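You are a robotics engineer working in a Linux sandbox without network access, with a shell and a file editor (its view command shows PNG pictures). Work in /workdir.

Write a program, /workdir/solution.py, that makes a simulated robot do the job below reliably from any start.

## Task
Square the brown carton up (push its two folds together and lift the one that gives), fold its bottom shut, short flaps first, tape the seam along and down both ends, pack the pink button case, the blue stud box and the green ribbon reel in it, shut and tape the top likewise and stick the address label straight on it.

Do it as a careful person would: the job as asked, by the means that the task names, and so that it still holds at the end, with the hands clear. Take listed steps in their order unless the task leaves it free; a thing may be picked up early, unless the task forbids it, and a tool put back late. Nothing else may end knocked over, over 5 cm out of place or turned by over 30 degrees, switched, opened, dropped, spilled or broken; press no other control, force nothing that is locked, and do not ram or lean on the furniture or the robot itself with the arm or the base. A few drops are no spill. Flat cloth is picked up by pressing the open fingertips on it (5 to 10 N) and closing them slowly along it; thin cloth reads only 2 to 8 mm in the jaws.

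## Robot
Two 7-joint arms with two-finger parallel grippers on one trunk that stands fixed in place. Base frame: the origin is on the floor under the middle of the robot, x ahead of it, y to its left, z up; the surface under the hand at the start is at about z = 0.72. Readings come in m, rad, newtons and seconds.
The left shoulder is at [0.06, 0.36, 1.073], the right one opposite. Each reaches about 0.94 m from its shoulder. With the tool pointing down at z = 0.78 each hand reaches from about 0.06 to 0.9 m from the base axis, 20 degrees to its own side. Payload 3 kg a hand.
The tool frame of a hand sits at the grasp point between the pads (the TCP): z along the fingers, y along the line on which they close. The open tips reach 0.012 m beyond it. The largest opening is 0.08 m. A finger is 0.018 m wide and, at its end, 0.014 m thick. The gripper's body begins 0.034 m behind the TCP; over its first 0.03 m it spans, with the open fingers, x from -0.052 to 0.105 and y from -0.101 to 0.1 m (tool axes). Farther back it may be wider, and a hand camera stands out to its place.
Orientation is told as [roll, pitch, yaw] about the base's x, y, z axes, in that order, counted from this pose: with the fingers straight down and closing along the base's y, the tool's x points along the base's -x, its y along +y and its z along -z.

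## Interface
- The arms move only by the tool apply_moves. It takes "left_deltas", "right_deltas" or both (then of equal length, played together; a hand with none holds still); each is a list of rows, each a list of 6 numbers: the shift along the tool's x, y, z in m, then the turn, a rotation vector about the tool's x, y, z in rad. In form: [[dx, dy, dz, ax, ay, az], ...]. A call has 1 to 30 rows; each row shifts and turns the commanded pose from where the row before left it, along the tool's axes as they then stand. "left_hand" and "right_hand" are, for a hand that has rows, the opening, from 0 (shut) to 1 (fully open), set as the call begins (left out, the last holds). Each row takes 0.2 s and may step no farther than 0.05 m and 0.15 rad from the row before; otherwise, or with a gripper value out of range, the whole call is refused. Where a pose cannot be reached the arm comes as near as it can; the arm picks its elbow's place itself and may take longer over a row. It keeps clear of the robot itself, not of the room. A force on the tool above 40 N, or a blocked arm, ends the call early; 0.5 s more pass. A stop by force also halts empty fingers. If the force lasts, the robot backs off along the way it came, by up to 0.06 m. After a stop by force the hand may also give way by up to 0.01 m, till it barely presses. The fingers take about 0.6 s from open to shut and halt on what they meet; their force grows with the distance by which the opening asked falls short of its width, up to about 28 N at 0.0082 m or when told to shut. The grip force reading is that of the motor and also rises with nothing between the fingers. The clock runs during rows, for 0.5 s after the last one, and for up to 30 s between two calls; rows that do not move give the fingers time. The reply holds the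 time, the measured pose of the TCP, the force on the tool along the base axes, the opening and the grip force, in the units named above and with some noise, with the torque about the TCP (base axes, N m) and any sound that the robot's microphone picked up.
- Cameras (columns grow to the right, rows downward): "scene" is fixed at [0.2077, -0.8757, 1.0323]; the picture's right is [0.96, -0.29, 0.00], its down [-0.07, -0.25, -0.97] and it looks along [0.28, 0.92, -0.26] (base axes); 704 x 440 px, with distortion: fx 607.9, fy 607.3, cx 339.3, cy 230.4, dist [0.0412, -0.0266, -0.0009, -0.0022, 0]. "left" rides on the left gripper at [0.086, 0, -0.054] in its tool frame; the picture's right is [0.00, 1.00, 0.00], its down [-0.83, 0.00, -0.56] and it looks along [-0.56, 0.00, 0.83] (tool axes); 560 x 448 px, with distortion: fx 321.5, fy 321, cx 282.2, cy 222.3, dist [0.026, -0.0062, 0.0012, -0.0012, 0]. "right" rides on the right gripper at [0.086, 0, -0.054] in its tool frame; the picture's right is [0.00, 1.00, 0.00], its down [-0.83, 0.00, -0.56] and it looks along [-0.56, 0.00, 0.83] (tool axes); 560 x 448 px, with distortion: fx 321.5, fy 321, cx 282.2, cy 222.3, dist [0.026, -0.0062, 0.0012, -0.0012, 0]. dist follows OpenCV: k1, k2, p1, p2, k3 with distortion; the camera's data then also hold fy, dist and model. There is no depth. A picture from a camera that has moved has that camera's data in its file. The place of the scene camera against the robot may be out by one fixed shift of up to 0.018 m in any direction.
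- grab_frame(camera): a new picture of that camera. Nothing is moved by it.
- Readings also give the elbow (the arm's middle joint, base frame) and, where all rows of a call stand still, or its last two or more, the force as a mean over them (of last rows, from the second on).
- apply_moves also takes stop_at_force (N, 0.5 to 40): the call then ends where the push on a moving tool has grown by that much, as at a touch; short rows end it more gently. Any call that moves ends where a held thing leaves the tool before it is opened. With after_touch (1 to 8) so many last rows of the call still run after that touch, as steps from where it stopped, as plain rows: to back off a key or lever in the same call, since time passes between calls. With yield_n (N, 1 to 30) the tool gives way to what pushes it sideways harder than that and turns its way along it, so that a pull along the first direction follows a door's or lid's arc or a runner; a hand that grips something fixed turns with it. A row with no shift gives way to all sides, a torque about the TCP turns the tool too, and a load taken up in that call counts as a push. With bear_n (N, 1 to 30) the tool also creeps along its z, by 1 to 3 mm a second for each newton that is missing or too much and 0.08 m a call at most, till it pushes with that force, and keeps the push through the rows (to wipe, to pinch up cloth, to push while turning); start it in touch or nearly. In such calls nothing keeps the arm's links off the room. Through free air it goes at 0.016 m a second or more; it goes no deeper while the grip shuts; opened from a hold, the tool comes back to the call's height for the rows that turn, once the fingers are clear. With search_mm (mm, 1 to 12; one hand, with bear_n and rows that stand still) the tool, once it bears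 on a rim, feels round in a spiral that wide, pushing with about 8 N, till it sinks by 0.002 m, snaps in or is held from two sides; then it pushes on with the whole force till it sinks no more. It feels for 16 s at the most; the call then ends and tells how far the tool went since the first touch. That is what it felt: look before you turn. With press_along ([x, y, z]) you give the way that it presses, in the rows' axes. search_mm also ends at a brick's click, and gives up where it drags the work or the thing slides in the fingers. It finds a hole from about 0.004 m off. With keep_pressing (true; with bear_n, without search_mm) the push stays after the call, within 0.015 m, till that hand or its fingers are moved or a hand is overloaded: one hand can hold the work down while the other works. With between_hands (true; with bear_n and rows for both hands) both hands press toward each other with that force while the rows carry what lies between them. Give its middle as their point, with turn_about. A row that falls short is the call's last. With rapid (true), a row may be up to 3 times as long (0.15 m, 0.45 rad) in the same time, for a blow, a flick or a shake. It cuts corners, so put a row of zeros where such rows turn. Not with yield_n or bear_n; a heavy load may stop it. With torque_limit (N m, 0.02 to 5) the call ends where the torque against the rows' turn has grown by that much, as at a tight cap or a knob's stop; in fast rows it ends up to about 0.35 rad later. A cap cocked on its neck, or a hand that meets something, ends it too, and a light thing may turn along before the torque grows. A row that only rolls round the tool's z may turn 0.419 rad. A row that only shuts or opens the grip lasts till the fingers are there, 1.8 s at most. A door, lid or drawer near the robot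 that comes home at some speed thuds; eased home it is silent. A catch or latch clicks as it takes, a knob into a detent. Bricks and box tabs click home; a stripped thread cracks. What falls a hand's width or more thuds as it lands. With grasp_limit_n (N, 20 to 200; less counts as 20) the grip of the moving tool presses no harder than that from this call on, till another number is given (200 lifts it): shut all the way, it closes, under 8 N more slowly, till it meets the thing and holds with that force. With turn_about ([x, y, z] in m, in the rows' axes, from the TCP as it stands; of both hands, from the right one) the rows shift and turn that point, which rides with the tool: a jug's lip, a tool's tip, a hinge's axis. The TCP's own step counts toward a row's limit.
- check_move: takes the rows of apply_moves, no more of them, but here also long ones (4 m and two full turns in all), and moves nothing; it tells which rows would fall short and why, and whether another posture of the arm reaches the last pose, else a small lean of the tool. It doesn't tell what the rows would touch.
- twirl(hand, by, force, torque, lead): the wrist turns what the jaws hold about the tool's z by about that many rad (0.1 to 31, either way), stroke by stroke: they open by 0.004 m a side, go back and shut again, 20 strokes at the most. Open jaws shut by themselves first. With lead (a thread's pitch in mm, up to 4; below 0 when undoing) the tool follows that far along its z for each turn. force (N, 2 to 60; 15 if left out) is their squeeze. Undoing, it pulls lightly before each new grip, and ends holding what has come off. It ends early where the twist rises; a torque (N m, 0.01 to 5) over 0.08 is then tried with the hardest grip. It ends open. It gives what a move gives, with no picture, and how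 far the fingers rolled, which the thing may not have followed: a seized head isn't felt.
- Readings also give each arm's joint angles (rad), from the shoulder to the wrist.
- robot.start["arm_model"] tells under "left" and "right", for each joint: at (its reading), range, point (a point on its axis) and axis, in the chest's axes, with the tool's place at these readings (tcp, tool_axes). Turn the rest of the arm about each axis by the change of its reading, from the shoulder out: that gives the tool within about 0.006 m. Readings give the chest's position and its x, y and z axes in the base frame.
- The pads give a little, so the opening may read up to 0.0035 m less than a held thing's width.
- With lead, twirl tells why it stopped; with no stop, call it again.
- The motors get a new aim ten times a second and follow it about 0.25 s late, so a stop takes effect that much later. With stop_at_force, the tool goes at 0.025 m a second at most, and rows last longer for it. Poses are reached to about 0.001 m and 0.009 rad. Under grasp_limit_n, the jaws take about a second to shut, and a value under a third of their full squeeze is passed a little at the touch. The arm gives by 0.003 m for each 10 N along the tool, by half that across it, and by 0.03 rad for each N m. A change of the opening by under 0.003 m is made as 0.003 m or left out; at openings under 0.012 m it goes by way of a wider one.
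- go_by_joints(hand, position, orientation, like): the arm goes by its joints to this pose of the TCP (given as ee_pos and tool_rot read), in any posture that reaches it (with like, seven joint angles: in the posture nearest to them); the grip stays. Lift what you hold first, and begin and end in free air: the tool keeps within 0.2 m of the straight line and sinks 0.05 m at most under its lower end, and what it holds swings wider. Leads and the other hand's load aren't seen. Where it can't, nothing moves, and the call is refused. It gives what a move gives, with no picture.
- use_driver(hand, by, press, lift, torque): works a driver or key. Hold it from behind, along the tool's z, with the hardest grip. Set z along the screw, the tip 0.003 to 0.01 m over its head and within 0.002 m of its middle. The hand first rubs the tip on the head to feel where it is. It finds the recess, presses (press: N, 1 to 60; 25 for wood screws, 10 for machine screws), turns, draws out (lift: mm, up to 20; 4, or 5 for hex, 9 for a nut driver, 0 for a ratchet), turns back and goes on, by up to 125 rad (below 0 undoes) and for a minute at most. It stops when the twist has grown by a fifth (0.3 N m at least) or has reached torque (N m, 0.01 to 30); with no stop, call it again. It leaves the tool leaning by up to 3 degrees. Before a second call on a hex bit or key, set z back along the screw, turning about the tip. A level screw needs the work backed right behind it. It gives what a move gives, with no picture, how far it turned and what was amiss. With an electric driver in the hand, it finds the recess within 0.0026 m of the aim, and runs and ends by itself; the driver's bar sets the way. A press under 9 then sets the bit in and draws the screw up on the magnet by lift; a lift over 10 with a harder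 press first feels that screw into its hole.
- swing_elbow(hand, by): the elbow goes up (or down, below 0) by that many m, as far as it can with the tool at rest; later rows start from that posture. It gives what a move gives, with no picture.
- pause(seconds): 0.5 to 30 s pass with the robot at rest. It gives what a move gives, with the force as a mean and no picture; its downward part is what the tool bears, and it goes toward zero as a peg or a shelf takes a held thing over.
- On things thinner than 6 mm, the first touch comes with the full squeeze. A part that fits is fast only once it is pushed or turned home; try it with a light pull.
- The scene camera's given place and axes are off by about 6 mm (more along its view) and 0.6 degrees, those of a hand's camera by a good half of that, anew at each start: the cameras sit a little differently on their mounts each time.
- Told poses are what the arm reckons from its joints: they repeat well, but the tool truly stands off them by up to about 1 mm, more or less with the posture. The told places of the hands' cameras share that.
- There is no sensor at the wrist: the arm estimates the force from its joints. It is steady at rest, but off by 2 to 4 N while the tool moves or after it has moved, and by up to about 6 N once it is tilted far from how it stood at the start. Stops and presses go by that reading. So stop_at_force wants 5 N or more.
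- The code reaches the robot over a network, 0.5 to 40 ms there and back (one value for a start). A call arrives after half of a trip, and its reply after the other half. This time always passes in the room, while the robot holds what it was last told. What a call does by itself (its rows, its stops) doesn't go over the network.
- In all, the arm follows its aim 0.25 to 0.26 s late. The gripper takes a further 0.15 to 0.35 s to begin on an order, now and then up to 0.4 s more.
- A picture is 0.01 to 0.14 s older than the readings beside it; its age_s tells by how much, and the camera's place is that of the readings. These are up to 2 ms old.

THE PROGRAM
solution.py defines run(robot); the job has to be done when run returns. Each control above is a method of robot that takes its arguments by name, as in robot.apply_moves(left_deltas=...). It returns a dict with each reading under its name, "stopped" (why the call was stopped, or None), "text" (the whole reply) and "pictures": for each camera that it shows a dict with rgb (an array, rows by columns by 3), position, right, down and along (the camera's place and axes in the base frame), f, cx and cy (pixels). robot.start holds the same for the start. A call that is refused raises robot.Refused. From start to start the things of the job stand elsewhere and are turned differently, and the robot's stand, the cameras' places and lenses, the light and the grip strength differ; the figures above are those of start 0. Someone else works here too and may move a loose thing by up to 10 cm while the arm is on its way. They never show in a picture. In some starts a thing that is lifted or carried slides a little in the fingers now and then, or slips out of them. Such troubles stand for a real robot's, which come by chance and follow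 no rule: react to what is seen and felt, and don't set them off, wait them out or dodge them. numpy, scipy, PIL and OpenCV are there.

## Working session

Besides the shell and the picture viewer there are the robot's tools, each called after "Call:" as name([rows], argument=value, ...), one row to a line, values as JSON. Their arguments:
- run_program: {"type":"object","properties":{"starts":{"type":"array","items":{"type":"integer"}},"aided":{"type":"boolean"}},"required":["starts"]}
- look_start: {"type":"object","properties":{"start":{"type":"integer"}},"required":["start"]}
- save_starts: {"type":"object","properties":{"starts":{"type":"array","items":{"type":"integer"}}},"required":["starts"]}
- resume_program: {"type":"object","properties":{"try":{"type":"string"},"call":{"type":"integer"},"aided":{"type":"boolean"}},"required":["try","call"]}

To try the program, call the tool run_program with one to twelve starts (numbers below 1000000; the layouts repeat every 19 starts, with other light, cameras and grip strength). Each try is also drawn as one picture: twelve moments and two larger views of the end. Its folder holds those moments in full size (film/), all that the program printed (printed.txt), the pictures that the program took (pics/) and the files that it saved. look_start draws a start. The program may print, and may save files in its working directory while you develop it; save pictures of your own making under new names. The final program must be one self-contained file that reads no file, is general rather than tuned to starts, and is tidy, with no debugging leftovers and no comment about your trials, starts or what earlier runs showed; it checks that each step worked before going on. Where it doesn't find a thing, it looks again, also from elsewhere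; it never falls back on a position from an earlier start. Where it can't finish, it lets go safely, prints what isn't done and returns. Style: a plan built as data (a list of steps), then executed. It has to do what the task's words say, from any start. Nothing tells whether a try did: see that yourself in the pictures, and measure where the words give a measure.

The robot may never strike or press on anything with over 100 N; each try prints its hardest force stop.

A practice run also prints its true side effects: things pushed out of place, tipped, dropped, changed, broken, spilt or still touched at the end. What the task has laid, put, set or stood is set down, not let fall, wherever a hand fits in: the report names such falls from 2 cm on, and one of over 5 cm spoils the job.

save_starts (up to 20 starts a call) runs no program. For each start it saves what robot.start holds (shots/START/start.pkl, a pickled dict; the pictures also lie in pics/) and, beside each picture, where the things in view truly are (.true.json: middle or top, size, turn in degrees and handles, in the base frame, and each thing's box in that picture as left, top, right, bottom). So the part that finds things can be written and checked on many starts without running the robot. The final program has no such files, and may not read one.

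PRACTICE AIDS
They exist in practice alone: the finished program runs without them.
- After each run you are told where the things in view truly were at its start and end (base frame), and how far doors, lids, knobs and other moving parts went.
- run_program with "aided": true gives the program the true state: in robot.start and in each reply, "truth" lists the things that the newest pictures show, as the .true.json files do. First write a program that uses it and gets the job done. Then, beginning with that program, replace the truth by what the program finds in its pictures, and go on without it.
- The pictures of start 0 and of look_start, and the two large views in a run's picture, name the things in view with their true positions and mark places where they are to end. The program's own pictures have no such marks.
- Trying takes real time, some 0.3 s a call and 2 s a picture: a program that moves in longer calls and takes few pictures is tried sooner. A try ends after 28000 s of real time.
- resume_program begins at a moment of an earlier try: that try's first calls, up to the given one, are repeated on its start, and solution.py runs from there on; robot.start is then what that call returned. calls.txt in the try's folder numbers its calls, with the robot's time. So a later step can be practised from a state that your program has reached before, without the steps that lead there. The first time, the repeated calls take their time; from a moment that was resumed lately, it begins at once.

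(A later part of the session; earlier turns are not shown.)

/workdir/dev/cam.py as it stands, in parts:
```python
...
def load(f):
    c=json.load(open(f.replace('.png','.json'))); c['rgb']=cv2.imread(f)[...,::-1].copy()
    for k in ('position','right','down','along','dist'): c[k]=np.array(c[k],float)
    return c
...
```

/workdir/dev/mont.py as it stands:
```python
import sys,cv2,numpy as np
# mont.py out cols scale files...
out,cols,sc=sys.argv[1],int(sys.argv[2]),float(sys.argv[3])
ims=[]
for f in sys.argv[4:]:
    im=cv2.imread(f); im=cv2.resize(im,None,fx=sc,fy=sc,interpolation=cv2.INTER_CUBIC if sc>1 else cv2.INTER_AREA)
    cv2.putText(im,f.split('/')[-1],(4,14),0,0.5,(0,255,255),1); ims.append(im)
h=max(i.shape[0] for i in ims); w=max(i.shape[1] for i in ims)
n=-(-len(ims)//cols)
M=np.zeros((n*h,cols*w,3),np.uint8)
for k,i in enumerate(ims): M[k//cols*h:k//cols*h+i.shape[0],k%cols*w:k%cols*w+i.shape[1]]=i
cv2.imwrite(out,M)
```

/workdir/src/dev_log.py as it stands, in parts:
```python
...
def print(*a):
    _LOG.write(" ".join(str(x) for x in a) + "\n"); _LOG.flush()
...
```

```bash
cd /workdir; ls runs/070_start0/pics | head -30; python3 dev/mont.py /tmp/m.png 3 0.8 $(ls runs/070_start0/pics/*.png); python3 - <<'E'
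import pickle
T=pickle.load(open('/workdir/src/truth19.pkl','rb'))
for k,v in T[0].items(): print(k,{a:b for a,b in v.items() if a not in ('name','box')})
E
```

```text
000_left.json
000_left.png
000_right.json
000_right.png
000_scene.json
000_scene.png
005_left.json
005_left.png
008_left.json
008_left.png
012_left.json
012_left.png
015_left.json
015_left.png
020_right.json
020_right.png
024_right.json
024_right.png
026_right.json
026_right.png
030_right.json
030_right.png
035_scene.json
035_scene.png
pink button case {'centre': [0.303, 0.1, 0.735], 'size': [0.08, 0.052, 0.03], 'yaw': 17.0, 'tilt': 0, 'foot_top_z': [0.72, 0.75]}
brown carton inside {'top': [0.385, -0.12, 0.793], 'size': [0.198, 0.128], 'yaw': -90.0}
blue stud box {'centre': [0.452, 0.155, 0.736], 'size': [0.085, 0.05, 0.032], 'yaw': -157.0, 'tilt': 0, 'foot_top_z': [0.72, 0.752]}
green ribbon reel {'centre': [0.607, -0.04, 0.734], 'size': [0.056, 0.056, 0.028], 'yaw': -70.0, 'tilt': 0, 'foot_top_z': [0.72, 0.748]}
address label {'centre': [0.557, 0.095, 0.795], 'size': [0.076, 0.114, 0.0], 'yaw': -90.0, 'tilt': 0, 'foot_top_z': [0.794, 0.796]}
brown carton back wall {'centre': [0.427, -0.26, 0.731], 'moves': 'turns', 'axis': [-1.0, 0.0, 0.0], 'pivot': [0.427, -0.365, 0.729], 'now': 178.0, 'shut_open': [90.0, 0.0]}
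brown carton right wall {'centre': [0.427, -0.295, 0.724], 'moves': 'turns', 'axis': [-1.0, 0.0, 0.0], 'pivot': [0.427, -0.225, 0.723], 'now': 2.0, 'shut_open': [90.0, 0.0]}
brown carton back top flap {'centre': [0.511, -0.26, 0.731], 'handles': [[0.538, -0.26, 0.731]], 'moves': 'turns', 'axis': [0.0, 1.0, 0.0], 'pivot': [0.475, -0.26, 0.731], 'now': 0.0, 'shut_open': [90.0, 0.0]}
brown carton right top flap {'centre': [0.507, -0.295, 0.724], 'handles': [[0.534, -0.295, 0.724]], 'moves': 'turns', 'axis': [0.0, -1.0, 0.03], 'pivot': [0.471, -0.295, 0.724], 'now': -0.0, 'shut_open': [90.0, 0.0]}
brown carton back bottom flap {'centre': [0.343, -0.26, 0.731], 'handles': [[0.316, -0.294, 0.731]], 'moves': 'turns', 'axis': [0.0, -1.0, 0.0], 'pivot': [0.379, -0.26, 0.731], 'now': 0.0, 'shut_open': [90.0, 0.0]}
brown carton right bottom flap {'centre': [0.347, -0.295, 0.724], 'handles': [[0.32, -0.273, 0.723]], 'moves': 'turns', 'axis': [0.0, 1.0, -0.03], 'pivot': [0.383, -0.295, 0.724], 'now': -0.0, 'shut_open': [90.0, 0.0]}
red tape gun {'centre': [0.461, -0.476, 0.749], 'size': [0.307, 0.125, 0.058], 'yaw': 10.0, 'tilt': 0, 'foot_top_z': [0.72, 0.778], 'handles': [[0.372, -0.509, 0.749]]}
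brown carton front top flap {'centre': [0.511, -0.12, 0.722], 'handles': [[0.538, -0.12, 0.722]], 'moves': 'turns', 'axis': [0.0, -1.0, 0.0], 'pivot': [0.475, -0.12, 0.722], 'now': 0.0, 'shut_open': [90.0, 0.0]}
brown carton left wall {'centre': [0.427, -0.085, 0.728], 'moves': 'turns', 'axis': [-1.0, 0.0, 0.0], 'pivot': [0.427, -0.155, 0.729], 'now': 2.0, 'shut_open': [90.0, 0.0]}
brown carton front bottom flap {'centre': [0.343, -0.12, 0.722], 'handles': [[0.316, -0.086, 0.722]], 'moves': 'turns', 'axis': [0.0, 1.0, 0.0], 'pivot': [0.379, -0.12, 0.722], 'now': 0.0, 'shut_open': [90.0, 0.0]}
brown carton left top flap {'centre': [0.507, -0.085, 0.728], 'handles': [[0.534, -0.085, 0.728]], 'moves': 'turns', 'axis': [0.0, 1.0, -0.03], 'pivot': [0.471, -0.085, 0.728], 'now': 0.0, 'shut_open': [90.0, 0.0]}
blue thread cone {'centre': [0.502, -0.66, 0.774], 'size': [0.054, 0.054, 0.108], 'yaw': -90.0, 'tilt': 0, 'foot_top_z': [0.72, 0.828]}
label feeder {'centre': [0.583, 0.095, 0.757], 'size': [0.12, 0.118, 0.075], 'yaw': -90.0, 'tilt': 0, 'foot_top_z': [0.72, 0.795]}
brown carton left bottom flap {'centre': [0.347, -0.085, 0.728], 'handles': [[0.32, -0.107, 0.729]], 'moves': 'turns', 'axis': [0.0, -1.0, 0.03], 'pivot': [0.383, -0.085, 0.728], 'now': 0.0, 'shut_open': [90.0, 0.0]}
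brown carton {'centre': [0.427, -0.12, 0.722], 'size': [0.21, 0.096, 0.004], 'yaw': -90.0, 'tilt': 0, 'foot_top_z': [0.72, 0.723]}
leaflet {'centre': [0.743, -0.21, 0.853], 'size': [0.42, 0.193, 0.265], 'yaw': -90.0, 'tilt': 0, 'foot_top_z': [0.72, 0.985]}
door lever {'centre': [0.872, 0.412, 1.021], 'handles': [[0.794, 0.442, 1.022]], 'moves': 'turns', 'axis': [-1.0, 0.0, 0.0], 'pivot': [0.852, 0.372, 1.02], 'now': -0.0, 'shut_open': [0.0, 40.0]}
red thread cone {'centre': [0.582, -0.618, 0.774], 'size': [0.054, 0.054, 0.108], 'yaw': -90.0, 'tilt': 0, 'foot_top_z': [0.72, 0.828]}
rubber pad {'centre': [0.412, -0.622, 0.724], 'size': [0.054, 0.054, 0.009], 'yaw': -90.0, 'tilt': 0, 'foot_top_z': [0.72, 0.729]}
```

View /tmp/m.png

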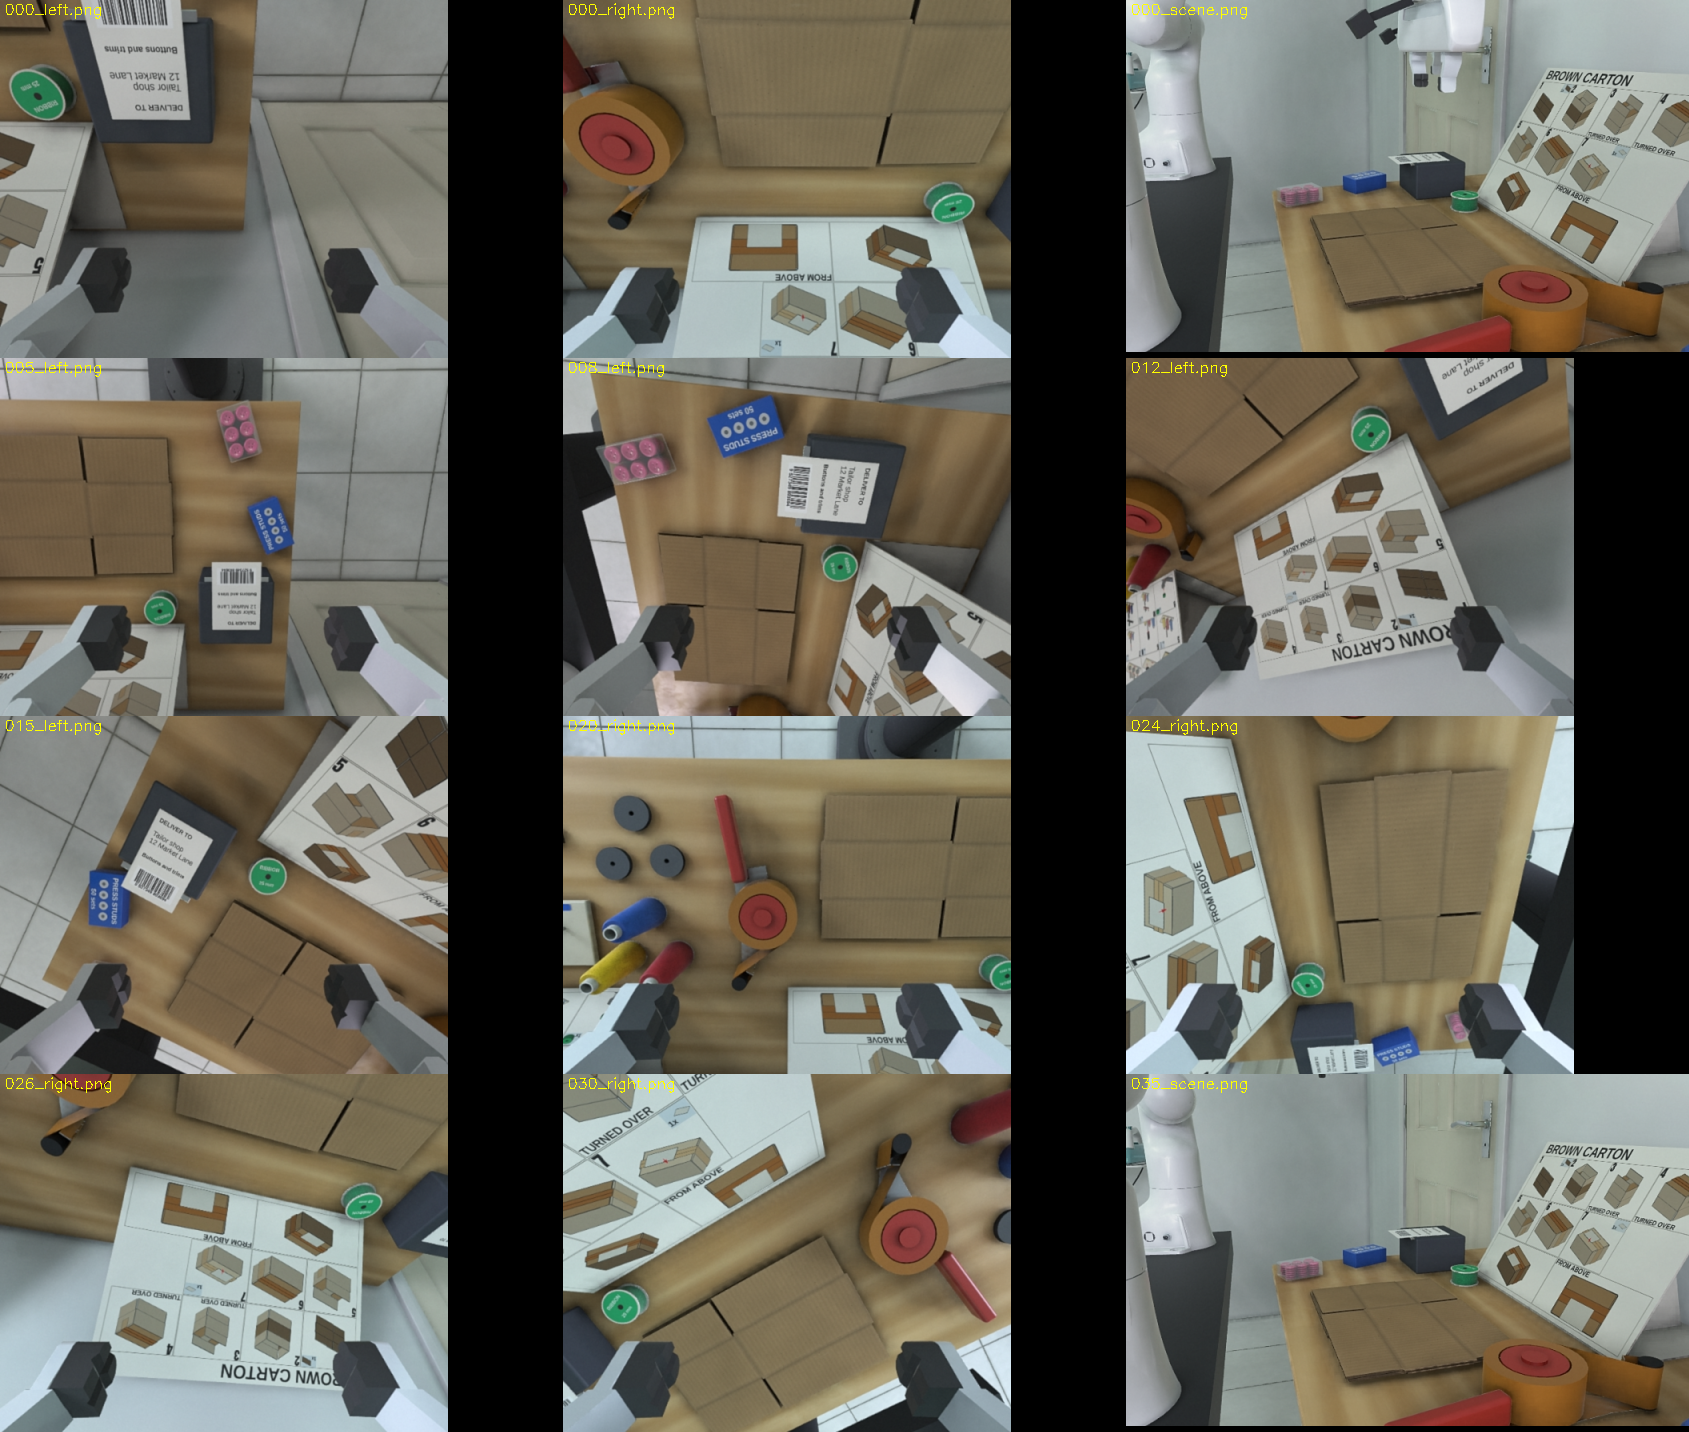

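```bash
cd /workdir; ls -ld --time-style=full-iso runs/070* runs/071* runs/069* runs/08* | awk '{print $7,$9}' | cut -c1-8,19-; ls runs | tr '\n' ' '; echo; ls runs/044_start8; grep -n "def palm" -A8 dev/lib*.py | head -30; cat dev/e13.py | head -40
```

```text
01:15:21 runs/069_start8
01:22:01 runs/070_start0
01:21:17 runs/070_start1
01:20:28 runs/070_start2
01:20:27 runs/070_start3
01:21:16 runs/070_start4
01:20:30 runs/070_start5
01:21:14 runs/070_start6
01:21:17 runs/070_start7
01:20:27 runs/070_start8
01:21:57 runs/070_start9
01:25:11 runs/071_start10
01:25:14 runs/071_start11
01:24:27 runs/071_start12
01:25:03 runs/071_start13
01:25:12 runs/071_start14
01:24:25 runs/071_start15
01:25:58 runs/071_start16
01:24:25 runs/071_start17
01:24:25 runs/071_start18
02:41:03 runs/080_start8
02:50:16 runs/081_start8
002_start6 003_start6 004_start8 005_start8 006_start8 007_start8 008_start8 009_start8 010_start8 011_start8 012_start8 013_start8 014_start8 015_start8 016_start8 017_start8 018_start8 019_start8 020_start8 021_start8 022_start8 023_start8 024_start8 025_start8 026_start8 027_start8 028_start27 029_start27 030_start14 031_start6 032_start8 033_start14 033_start16 033_start3 034_start8 035_start8 036_start8 037_start8 038_start8 039_start8 040_start8 041_start8 042_start8 043_start8 044_start8 045_start8 046_start8 047_start8 048_start8 049_start8 050_start8 051_start8 052_start8 053_start8 054_start8 055_start8 056_start8 057_start8 058_start8 059_start8 060_start8 061_start8 062_start8 063_start8 064_start8 065_start8 066_start8 067_start8 068_start8 069_start8 070_start0 070_start1 070_start2 070_start3 070_start4 070_start5 070_start6 070_start7 070_start8 070_start9 071_start10 071_start11 071_start12 071_start13 071_start14 071_start15 071_start16 071_start17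 071_start18 072_start8 073_start8 074_start8 075_start8 076_start8 077_start8 078_start8 079_start8 080_start8 081_start8 
calls.txt
cmds.pkl
film
film.png
log.txt
pics
printed.txt
solution.py
dev/lib1.py:113:def palm(point, n, e, lean, cam=1, off=0.0):
dev/lib1.py-114-    """fingertips on a wall: n into the wall, e up in the wall, wrist leaning toward e"""
dev/lib1.py-115-    l = math.radians(lean); k = e * math.cos(l) + n * math.sin(l); s = 0.009 * np.sign(lean)
dev/lib1.py-116-    return tip(point + s * (e - k) - n * off, frame(n * math.cos(l) - e * math.sin(l), cam * k))
dev/lib1.py-117-def box_pose(b):
dev/lib1.py-118-    """centre of the wall tube and its axes (x toward the top, y toward the left wall, z toward the back wall)"""
dev/lib1.py-119-    T = b.truth; g = lambda n, k='centre': np.array(T['brown carton ' + n][k])
dev/lib1.py-120-    print({n[13:]: (t['centre'], t.get('axis')) for n, t in T.items() if n.startswith('brown carton') and 'wall' in n})
def run(robot):
    b = Bot(robot, (40, 113)); b.quiet = True
    c = V(0.435, -0.1025, 0.883); Rc = rot(Z, 2.2)
    def S(sg, u, w): return tip(c + Rc @ V(0, sg * (0.105 - u), w), Rc @ rpy(0, 0, 0), 0, -sg * 0.055)
    def go(L, tag=None, **kw):
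        b.path(left=[S(1, *x) for x in L], right=[S(-1, *x) for x in L], **kw)
        if tag: b.show((tag, b.last['t']), 'left')
    for T in (3, 6, 12, 24, 60, 120):
        go([(0.035, 0.0), (0.032, -0.025)], 'deep', step=0.01)
        for k in range(math.ceil(T / 30)): b.note(robot.pause(seconds=min(T, 30)))
        go([(0.04, 0.0), (0.04, 0.035)], 'rel', step=0.012, hold=1)
    b.note(robot.pause(seconds=30)); b.show('later', 'left')
```

```bash
cd /workdir; cat dev/e14.py | head -40; echo ....; cat dev/e15.py | head -30; echo ....; cat src/x1.py; tail -5 runs/044_start8/calls.txt | cut -c1-200
```

```text
def run(robot):
    b = Bot(robot, (42, 147)); b.quiet = False
    c = V(0.435, -0.1025, 0.883); Rc = rot(Z, 2.2)
    def S(sg, u, w): return tip(c + Rc @ V(0, sg * (0.105 - u), w), Rc @ rpy(0, 0, 0), 0, -sg * 0.055)
    def go(L, tag=None, **kw):
        b.path(left=[S(1, *x) for x in L], right=[S(-1, *x) for x in L], **kw)
        if tag: b.show((tag, b.last['t']), 'left')
    for u, w in ((0.028, -0.03), (0.024, -0.033), (0.021, -0.033)):
        go([(0.035, 0.0), (0.032, -0.025), (u, w)], 'deep', step=0.006)
        b.note(robot.pause(seconds=8))
        go([(0.035, -0.02), (0.04, 0.0), (0.04, 0.035)], 'rel', step=0.012, hold=1)
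....
def run(robot):
    b = Bot(robot, (43, 157)); b.quiet = False
    c = V(0.433, -0.1005, 0.887); Rc = rot(Z, 3.5)
    def L(sg, ph, r, off, t):
        # sg -1 near, +1 far
        a = math.radians(ph); n = V(sg * math.cos(a), 0, math.sin(a)); d = V(-sg * math.sin(a), 0, math.cos(a))
        R = rot(Y, sg * t) @ R0
        p = V(sg * 0.072, 0, 0) + r * d + (0.00175 + off) * n
        return tip(c + Rc @ p, Rc @ R, -0.009 * np.clip(n @ R[:, 0] * 8, -1, 1))
    def go(Ls, tag=None, **kw):
        b.path(left=[L(-1, *x, 35) for x in Ls], right=[L(1, *x, 45) for x in Ls], **kw)
        if tag: b.show((tag, b.last['t']), 'left', 'right')
    b.path(left=[(c + V(0, 0.13, 0.13), R0), (c + V(-0.1, 0.13, 0.13), rot(Y, -35) @ R0)], right=[(c + V(0, -0.13, 0.13), R0), (c + V(0.1, -0.13, 0.13), rot(Y, 45) @ R0)], lh=0.6, rh=0.6)
    go([(0, 0.12, 0.03), (0, 0.05, 0.015)], 'beside')
    go([(0, 0.05, 0.0)] + [(p, 0.05, 0) for p in (10, 20, 30)], '30', step=0.008)
    go([(p, 0.048, 0) for p in (40, 50, 60)], '60', step=0.008)
    go([(p, 0.045, 0) for p in (70, 80, 90)] + [(90, 0.045, -0.003)], '90', step=0.008, hold=1)
    b.note(robot.pause(seconds=9))
    go([(p, 0.045, 0) for p in (70, 50, 30)] + [(20, 0.08, 0.01)], 'rel', step=0.015, hold=1)
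....
def palm(wall, lean, depth=0.0):
    """wall: z into the wall, x along it toward the side to which the wrist leans"""
    return wall @ shift(FINGER_HALF_WIDTH * (1 - cos(lean)), 0, depth - FINGER_HALF_WIDTH * sin(lean)) @ turn(Y, -lean) @ fingertip()
def palms(carton, point, alpha, depth, lean=12):
    return {h: palm(carton @ shift(point[0], SIDE[h] * 0.1085, point[1]) @ turn(Y, alpha - 90) @ turn(X, 90 * SIDE[h]), lean, depth) for h in HANDS}
def series(L): return {h: [x[h] for x in L] for h in L[0]}
@guarded
def run(rig):
    restore(rig, 49, 197); Dev.loud = True
    old = pickle.load(open('/workdir/runs/049_start8/cmds.pkl', 'rb'))[196]; rig.aim = {h: pose(*old[h]) for h in HANDS}
    G = truth_room(rig, (0.743, -0.11), (0.467, -0.401, 3), pink=(0.301, 0.167, 93), blue=(0.436, 0.146, -21), reel=(0.577, -0.101, 0), feeder=(0.578, 0.195, -110))
    C = place(0.4295, -0.0995, 0.72, 3.8); rig.obstacles['carton'] = [Box(C @ shift(z=0.085), vec(0.075, 0.11, 0.085))]
    gun = rig.obstacles.pop('gun'); grip = shift(-0.182, 0.033) @ DOWN
    B = np.array([(0, 0, z, .015) for z in (-.015, .015)] + [(-.04, .02, 0, .034), (-.106, .06, 0, .058)] + [(x, .033, 0, .019) for x in np.arange(-.18, -.29, -.026)])
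    rig.load['right'] = np.c_[carry(np.linalg.inv(grip), B[:, :3]), B[:, 3]]
    rig.move({'right': [shift(0, -0.03, 0) @ rig.aim['right'], shift(0, -0.04, 0.03) @ rig.aim['right']]}, step=0.01)
    rig.move({'left': [shift(0, 0.02, 0.08) @ rig.aim['left']]}, step=0.02); rig.park('left')
    path = [shift(z=0.14) @ G @ grip, G @ grip]
    rig.prepare([(0, {'right': path})], 0.022, ('table',))
    rig.move({'right': [shift(z=0.01) @ path[1]]}, step=0.02); rig.move({'right': [path[1]]}, step=0.004, settle=1); rig.set_gap(['right'], 0.05)
    rig.load['right'] = NOTHING; rig.obstacles['gun'] = gun; rig.move({'right': [path[0]]})
    # first quarter turn: carton frame at the middle of its body (0.147 x 0.169)
    def at(x, ph, lift):
        return place(x, -0.0995, 0.72 + lift + 0.0845 * abs(cos(ph)) + 0.0735 * abs(sin(ph)), 3.8) @ turn(Y, ph)
    opts = []
    for x1 in (0.42, 0.46):
      for a0 in (-65, -55, -45):
        pt = (-0.04, 0.045)
        L = [palms(at(0.4295, 0, 0.1), pt, a0, -0.03), palms(at(0.4295, 0, 0), pt, a0, -0.02), palms(at(0.4295, 0, 0), pt, a0, 0.005)] + [palms(at(0.4295 + (x1 - 0.4295) * ph / 90, ph, 0.01), pt, a0, 0.005) for ph in range(0, 91, 10)] + [palms(at(x1, 90, 0), pt, a0, 0.005), palms(at(x1, 90, 0), pt, a0, -0.02), palms(at(x1, 90, 0.12), pt, a0, -0.02)]
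        opts.append((L, series(L))); print(x1, a0, rig.hand_gap(series(L), 0.03, ('carton',)))
    L = rig.prepare(opts, 0.03, ('carton',))
    rig.move(series(L[:2]), gap=0.03, step=0.02); rig.move(series(L[2:3]), step=0.004, settle=1); show(rig, 'squeezed', 'left', 'scene')
    rig.move(series(L[3:-3]), step=0.01, angle=0.07); show(rig, 'turned', 'left', 'scene')
    rig.move(series(L[-3:-1]), step=0.004); rig.move(series(L[-1:])); show(rig, 'free', 'left', 'right', 'scene')
170 415.1 s grab_frame
171 424.6 s pause
172 427.1 s apply_moves
173 427.1 s grab_frame
174 427.1 s grab_frame
```

```bash
cd /workdir; for r in 036 037 038 039; do echo "## $r"; sed -n '/^def run/,$p' runs/${r}_start8/solution.py | cut -c1-260 | tail -22; done 2>/dev/null | tail -60; tail -12 runs/038_start8/log.txt | cut -c1-220
```

```text
    b.path(**seq([both(c0, 0, 0.015)]), lh=0, rh=0, hold=5)
    mv(c0, 0, step=0.003, hold=1); st('squeeze'); b.show(0, 'left', 'right', 'scene')
    mv(c0 + up(0.065), 0, step=0.01, hold=1); st('up')
    for ph in (5, 10, 15, 20, 30, 40, 45, 50, 55, 60, 75, 90):
        mv(c0 + up(0.065) + X * ph / 1000, ph, turn=0.07, hold=1)
        if not st(('ph', ph)): break
    b.show(ph, 'left', 'right', 'scene'); box_pose(b)
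## 037
def run(robot):
    b = Bot(robot, (24, 83))
    c0 = V(0.364, -0.1035, 0.72 + 0.105); R0c = rot(Z, 2.2)
    def both(c, ph, off):
        R = R0c @ rot(Y, ph); e = R @ rot(Y, -45) @ Z
        return [palm(c + R @ V(0, sg * 0.1085, 0), -sg * R[:, 1], e, 20, 1, off) for sg in (1, -1)]
    def seq(L): return dict(left=[x[0] for x in L], right=[x[1] for x in L])
    up = lambda d: V(0, 0, d)
    b.quiet = True
    def st(tag):
        print(tag, b.last['t'], b.force('left'), b.force('right'), b.pose('left')[0], b.pose('right')[0]); return b.force('left')[1] - b.force('right')[1] > 14
    for ph in (10, 20, 30, 45):
        b.path(**seq([both(c0 + up(0.07) + X * ph / 1000, ph, 0)]), turn=0.05, hold=1, between_hands=True, bear_n=10)
        if not st(ph): break
    b.show(ph, 'left', 'right', 'scene')
## 038
def run(robot):
    b = Bot(robot, (24, 63))
    c0 = V(0.364, -0.1035, 0.7935); R0c = rot(Z, 2.2)
    g = V(-0.025, 0, 0.027)
    def both(c, ph, off):
        R = R0c @ rot(Y, ph); e = R @ rot(Y, -25) @ Z
        return [palm(c + R @ (g + V(0, sg * 0.1085, 0)), -sg * R[:, 1], e, 12, 1, off) for sg in (1, -1)]
    def seq(L): return dict(left=[x[0] for x in L], right=[x[1] for x in L])
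    up = lambda d: V(0, 0, d)
    def st(tag):
        print(tag, b.last['t'], b.force('left'), b.force('right')); return b.force('left')[1] - b.force('right')[1] > 14
    def mv(c, ph, off=-0.006, **kw): b.path(**seq([both(c, ph, off)]), **kw)
    def ctr(ph, h): return c0 + up(0.118 * math.sin(math.radians(ph)) + 0.0735 * math.cos(math.radians(ph)) - 0.0735 + h) + X * 0.07 * ph / 90
    b.path(**seq([both(c0, 0, 0.015)]), lh=0.5, rh=0.5, hold=2)
    mv(c0, 0, step=0.003, hold=1); st('squeeze'); b.show(0, 'left', 'right', 'scene')
    b.path(**seq([both(ctr(ph, 0.012), ph, -0.006) for ph in range(0, 91, 5)]), step=0.01, turn=0.07, hold=1); st('turned')
    b.show(90, 'left', 'right', 'scene')
    mv(ctr(90, 0), 90, step=0.003, hold=1); mv(ctr(90, 0), 90, 0.02, step=0.003); b.show('free', 'left', 'right', 'scene'); box_pose(b)
## 039
def run(robot):
    b = Bot(robot, (38, 78)); b.quiet = True
    c = V(0.435, -0.1025, 0.887); Rc = rot(Z, 2.2)
    b.path(left=[(V(0.42, 0.04, 0.90), b.cmd['left'][1]), (V(0.44, 0.08, 1.02), b.cmd['left'][1])], right=[(V(0.47, -0.28, 1.0), b.cmd['right'][1])])
    b.path(left=[look(V(0.45, 0.14, 1.08), c, V(0, -1, 1))], right=[(V(0.44, -0.29, 1.02), rpy(0, 0, 0))], lh=1, rh=1)
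    def S(sg, u, w): return tip(c + Rc @ V(0, sg * (0.105 - u), w), Rc @ rpy(0, 0, 0), 0, -sg * 0.055)
    def at(sg, a, r):
        t = math.radians(a); return S(sg, r * math.sin(t) - 0.0035 * math.cos(t) + (0.015 if a > 90 else 0), r * math.cos(t) + 0.0035 * math.sin(t))
    b.path(right=[S(-1, -0.015, 0.09), S(-1, -0.015, 0.05)])
    b.path(right=[at(-1, a, 0.05) for a in (0, 15, 30, 45)], step=0.008, hold=1); b.show(45, 'left')
    b.path(right=[at(-1, a, 0.05) for a in (30, 15, 0)], step=0.008, hold=1); b.show('rel', 'left')
    b.path(right=[at(-1, a, r) for a, r in ((15, .05), (30, .05), (45, .045), (60, .04), (75, .035), (90, .035))], step=0.008, hold=1); b.show(90, 'left')
    b.path(right=[at(-1, 30, 0.05)], step=0.008, hold=1); b.show('rel', 'left')
    for a in (110, 125, 135, 145):
        b.path(right=[at(-1, 90, 0.035), at(-1, a, 0.025)], step=0.005, hold=1); b.show(a, 'left'); print(b.force('right'))
        b.path(right=[S(-1, 0.035, 0.035)], step=0.008, hold=1); b.show('rel', 'left')
    b.show('end', 'left', 'scene')
squeeze 80.1 [ 1.2 11.6  4.1] [  4.8 -12.9   3.2]
* 68 0 bb=0 bt=0 bw=92 fb=0 ft=0 lb=2 lt=-0 lw=88 rb=0 rt=-0 rw=88 [0.365, -0.098, 0.722] -87.0 0 []
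  [70] l p=0.461 0.020 0.875 e=1.5 6.1 -1.1 0.2d F=3.5 7.7 -0.2 g=0.0402
  [70] r p=0.470 -0.224 0.875 e=1.9 -6.0 -1.0 0.6d F=4.0 -9.1 0.8 g=0.0402
turned 89.0 [ 3.5  7.7 -0.2] [ 4.  -9.1  0.8]
* 73 90 bb=0 bt=0 bw=91 fb=0 ft=0 lb=2 lt=-0 lw=89 rb=2 rt=-0 rw=89 [0.364, -0.104, 0.846] -88.0 89 []
  [74] l p=0.461 0.020 0.866 e=2.0 5.9 2.1 0.3d F=0.6 11.2 7.8 g=0.0402
  [74] r p=0.471 -0.224 0.866 e=2.7 -6.0 1.8 0.7d F=4.6 -10.4 12.7 g=0.039
  [75] l p=0.455 0.033 0.866 e=-2.9 -6.2 1.8 1.2d F=-1.0 -15.5 6.4 g=0.0402
  [75] r p=0.469 -0.244 0.863 e=-0.3 -0.1 -0.8 0.4d F=2.9 4.4 1.7 g=0.0402
* 78 free bb=0 bt=-0 bw=91 fb=0 lb=2 lt=-0 lw=89 rb=2 rt=-0 rw=89 [0.363, -0.104, 0.839] -88.0 90 []
{'left wall': ([0.431, 0.004, 0.839], [0.0, 0.0, 1.0]), 'right wall': ([0.44, -0.209, 0.839], [0.0, 0.0, 1.0]), 'back wall': ([0.507, -0.101, 0.839], [0.0, 0.0, 1.0])}
```

```bash
cd /workdir; cat runs/073_start8/log.txt | cut -c1-200; cat runs/054_start8/log.txt | grep -v "^-\|^0.4" | cut -c1-160 | head -40
```

```text
* 435 before bb=90 bt=48 bw=91 ft=48 lb=90 lt=87 lw=89 rt=87 rw=89 [0.508, -0.109, 0.77] -89.0 90
    C [ 0.4363 -0.1103]
  [436] l p=0.433 0.031 0.800 e=0.0 0.4 -0.5 F=2.4 -2.5 1.5 g=0.0698
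  [436] r p=0.439 -0.253 0.800 e=0.1 0.2 -0.4 F=0.7 -1.1 1.5 g=0.0698
* 438 down bb=90 bt=48 bw=91 fb=90 ft=48 lb=90 lt=87 lw=89 rt=87 rw=89 [0.508, -0.109, 0.77] -89.0 90
    C [ 0.4363 -0.1103]
  [439] l p=0.433 0.011 0.800 e=0.1 3.0 -0.4 F=1.8 4.0 -0.2 g=0.0698
  [439] r p=0.439 -0.233 0.800 e=-0.0 -2.5 -0.1 F=2.3 -6.5 1.1 g=0.0698
* 441 squeezed bb=90 bt=48 bw=91 fb=90 ft=48 lt=87 lw=89 rt=87 rw=89 [0.507, -0.109, 0.77] -90.0 90
    C [ 0.4353 -0.109 ]
  [442] l p=0.446 0.009 0.800 e=0.9 2.9 -0.2 F=-0.1 4.0 -2.6 g=0.0698
  [442] r p=0.415 -0.232 0.800 e=0.1 -2.4 -0.2 F=-0.9 -7.3 -0.4 g=0.0698
* 444 3 bb=90 bt=48 bw=91 fb=90 ft=48 lt=87 lw=89 rt=87 rw=89 [0.497, -0.12, 0.77] -98.0 90
    C [ 0.426 -0.11 ]
  [445] l p=0.470 -0.001 0.800 e=1.6 3.1 0.0 F=4.5 4.8 -0.8 g=0.0698
  [445] r p=0.366 -0.221 0.800 e=-1.2 -1.8 -0.3 F=-1.8 -7.6 1.5 g=0.0698
* 447 5 bb=90 bt=48 bw=91 fb=90 ft=48 lt=87 lw=89 rt=87 rw=89 [0.476, -0.138, 0.77] -116.0 90
    C [ 0.4116 -0.1066]
  [448] l p=0.489 -0.021 0.800 e=2.1 2.7 0.1 F=5.5 2.6 -0.2 g=0.0698
  [448] r p=0.323 -0.200 0.800 e=-2.3 -1.1 -0.4 F=-2.3 -5.9 1.8 g=0.0698
* 450 7 bb=90 bt=47 bw=91 fb=90 ft=48 lt=87 lw=89 rt=87 rw=89 [0.472, -0.172, 0.77] -133.0 90
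    C [ 0.4196 -0.1231]
  [451] l p=0.502 -0.007 0.800 e=-0.1 0.3 0.0 F=0.1 -2.1 -1.9 g=0.0698
  [451] r p=0.308 -0.216 0.800 e=-1.1 0.3 -0.2 F=0.4 -0.6 2.5 g=0.0698
* 453 open bt=47 bw=91 fb=90 ft=48 lt=87 lw=89 rt=87 rw=89 [0.472, -0.172, 0.77] -133.0 90
    C [ 0.4196 -0.1231]
  [454] l p=0.509 -0.001 0.900 e=-0.2 -0.8 0.1 F=1.6 -3.9 -2.6 g=0.0698
  [454] r p=0.303 -0.223 0.900 e=0.0 0.4 -0.1 F=0.5 -3.1 0.4 g=0.0698 q=-2.06 0.38 2.53 2.87 2.85 -0.13 -0.10
* 456 up bb=90 bt=47 bw=91 fb=90 ft=48 lb=90 lt=87 lw=89 rb=90 rt=87 rw=89 [0.472, -0.172, 0.77] -133.0 90
    C [ 0.4196 -0.1231]
  rate 0.017 {'l': '1.93 -0.83 -1.59 2.79 2.14 0.66 -1.52', 'r': '-1.95 0.38 1.59 2.83 1.21 1.25 -0.90'}
  travel 211 left True off 0.07 t=494
  travel 214 right True off 0.04 t=499
  [215] l p=0.368 0.039 0.861 e=0.1 0.3 -0.7 F=2.3 -4.5 0.7 g=0.0144
  [215] r p=0.386 -0.245 0.862 e=-0.2 0.1 0.5 F=2.4 2.2 4.8 g=0.014
  [216] l p=0.370 0.019 0.861 e=0.5 5.2 0.2 F=3.1 11.7 3.6 g=0.014
  [216] r p=0.387 -0.225 0.861 e=1.9 -5.5 0.2 F=2.6 -12.3 4.8 g=0.014
* 218 squeezed bb=90 bt=1 bw=93 fb=90 ft=1 lb=96 lt=-0 lw=87 [0.358, -0.104, 0.839] -86.0 90
  [219] l p=0.469 0.027 0.857 e=0.6 5.7 -1.6 F=2.2 9.4 0.6 g=0.0144
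  [219] r p=0.485 -0.218 0.858 e=1.2 -5.3 -0.6 F=3.1 -8.5 3.0 g=0.014
* 221 turned bb=90 bw=93 fb=90 ft=1 lb=95 lt=-0 lw=87 [0.454, -0.097, 0.877] -86.0 180
  [222] l p=0.467 0.046 0.846 e=0.0 0.1 0.2 F=2.6 -3.1 0.8 g=0.0144
  [222] r p=0.486 -0.237 0.847 e=-0.1 0.2 1.0 F=3.4 2.8 2.5 g=0.014
  [223] l p=0.467 0.046 0.966 e=0.0 0.4 -0.4 F=3.2 -2.3 -1.5 g=0.0144
  [223] r p=0.486 -0.237 0.967 e=0.2 0.1 0.9 F=2.6 1.7 0.8 g=0.014
* 226 free fb=90 ft=1 lt=-0 lw=87 rt=-0 rw=87 [0.454, -0.097, 0.865] -86.0 180
  travel 228 right True off 0.01 t=519
  travel 231 left True off 0.01 t=525
  rate 0.041 {'l': '0.47 0.53 0.88 2.66 -2.38 1.77 1.21'}
  rate 0.037 {'l': '0.32 0.63 0.99 2.68 -2.47 1.85 -2.02'}
  rate 0.041 {'l': '1.40 0.42 0.12 2.45 -1.83 1.55 1.30'}
  rate 0.041 {'l': '0.44 0.80 1.03 2.50 -2.22 2.06 -2.06'}
  rate 0.041 {'l': '0.55 0.96 1.04 2.26 -2.04 2.24 1.07'}
0 90 0.0412 0.0411998755808005
  rate 0.041 {'l': '0.56 0.94 1.02 2.26 -2.02 2.23 -2.06'}
0 -90 0.0412 0.04087949983102532
  rate 0.041 {'l': '0.47 0.53 0.88 2.66 -2.38 1.77 1.21'}
  travel 234 left True off 0.03 t=531
  [235] l p=0.312 -0.087 0.866 e=0.0 0.0 0.5 F=1.7 -6.8 2.1 g=0.0304
* 236 before bb=90 bt=1 bw=93 fb=90 ft=1 rb=96 rt=-0 rw=87 [0.454, -0.097, 0.865] -86.0 180
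  [237] l p=0.348 -0.104 0.865 e=0.1 0.2 -0.5 F=2.4 -5.1 2.4 g=0.0304
  [238] l p=0.348 -0.104 0.865 e=0.1 0.2 -0.3 F=2.5 -5.3 3.5 g=0.0031
* 240 pinched bb=90 bt=1 bw=93 fb=90 ft=0 lb=95 lt=0 lw=87 rb=96 rt=-0 rw=87 [0.46, -0.101, 0.865] -86.0 180
  [241] l p=0.415 -0.100 0.952 e=0.1 0.6 -0.1 F=0.0 -3.9 1.1 g=0.0031
* 243 half bb=90 bt=1 bw=93 fb=90 ft=0 lb=94 lt=0 lw=87 rb=95 rt=-0 rw=87 [0.5, -0.099, 0.879] -86.0 140
  [244] l p=0.501 -0.095 0.897 e=-0.1 -0.4 0.5 F=1.5 -3.6 -1.8 g=0.0031
* 246 turned bb=90 bt=1 bw=93 fb=90 ft=-1 lt=0 lw=87 rb=95 rt=-0 rw=87 [0.503, -0.1, 0.785] -86.0 92
  [247] l p=0.502 -0.095 0.882 e=0.7 -0.3 5.4 F=0.0 -0.1 10.6 g=0.0031
* 249 down bb=90 bt=1 bw=93 fb=90 ft=0 lt=0 lw=87 rb=95 rt=-0 rw=87 [0.501, -0.1, 0.77] -86.0 90
  [250] l p=0.502 -0.095 0.883 e=0.6 -0.4 5.6 F=0.1 -1.9 0.0 g=0.03
```

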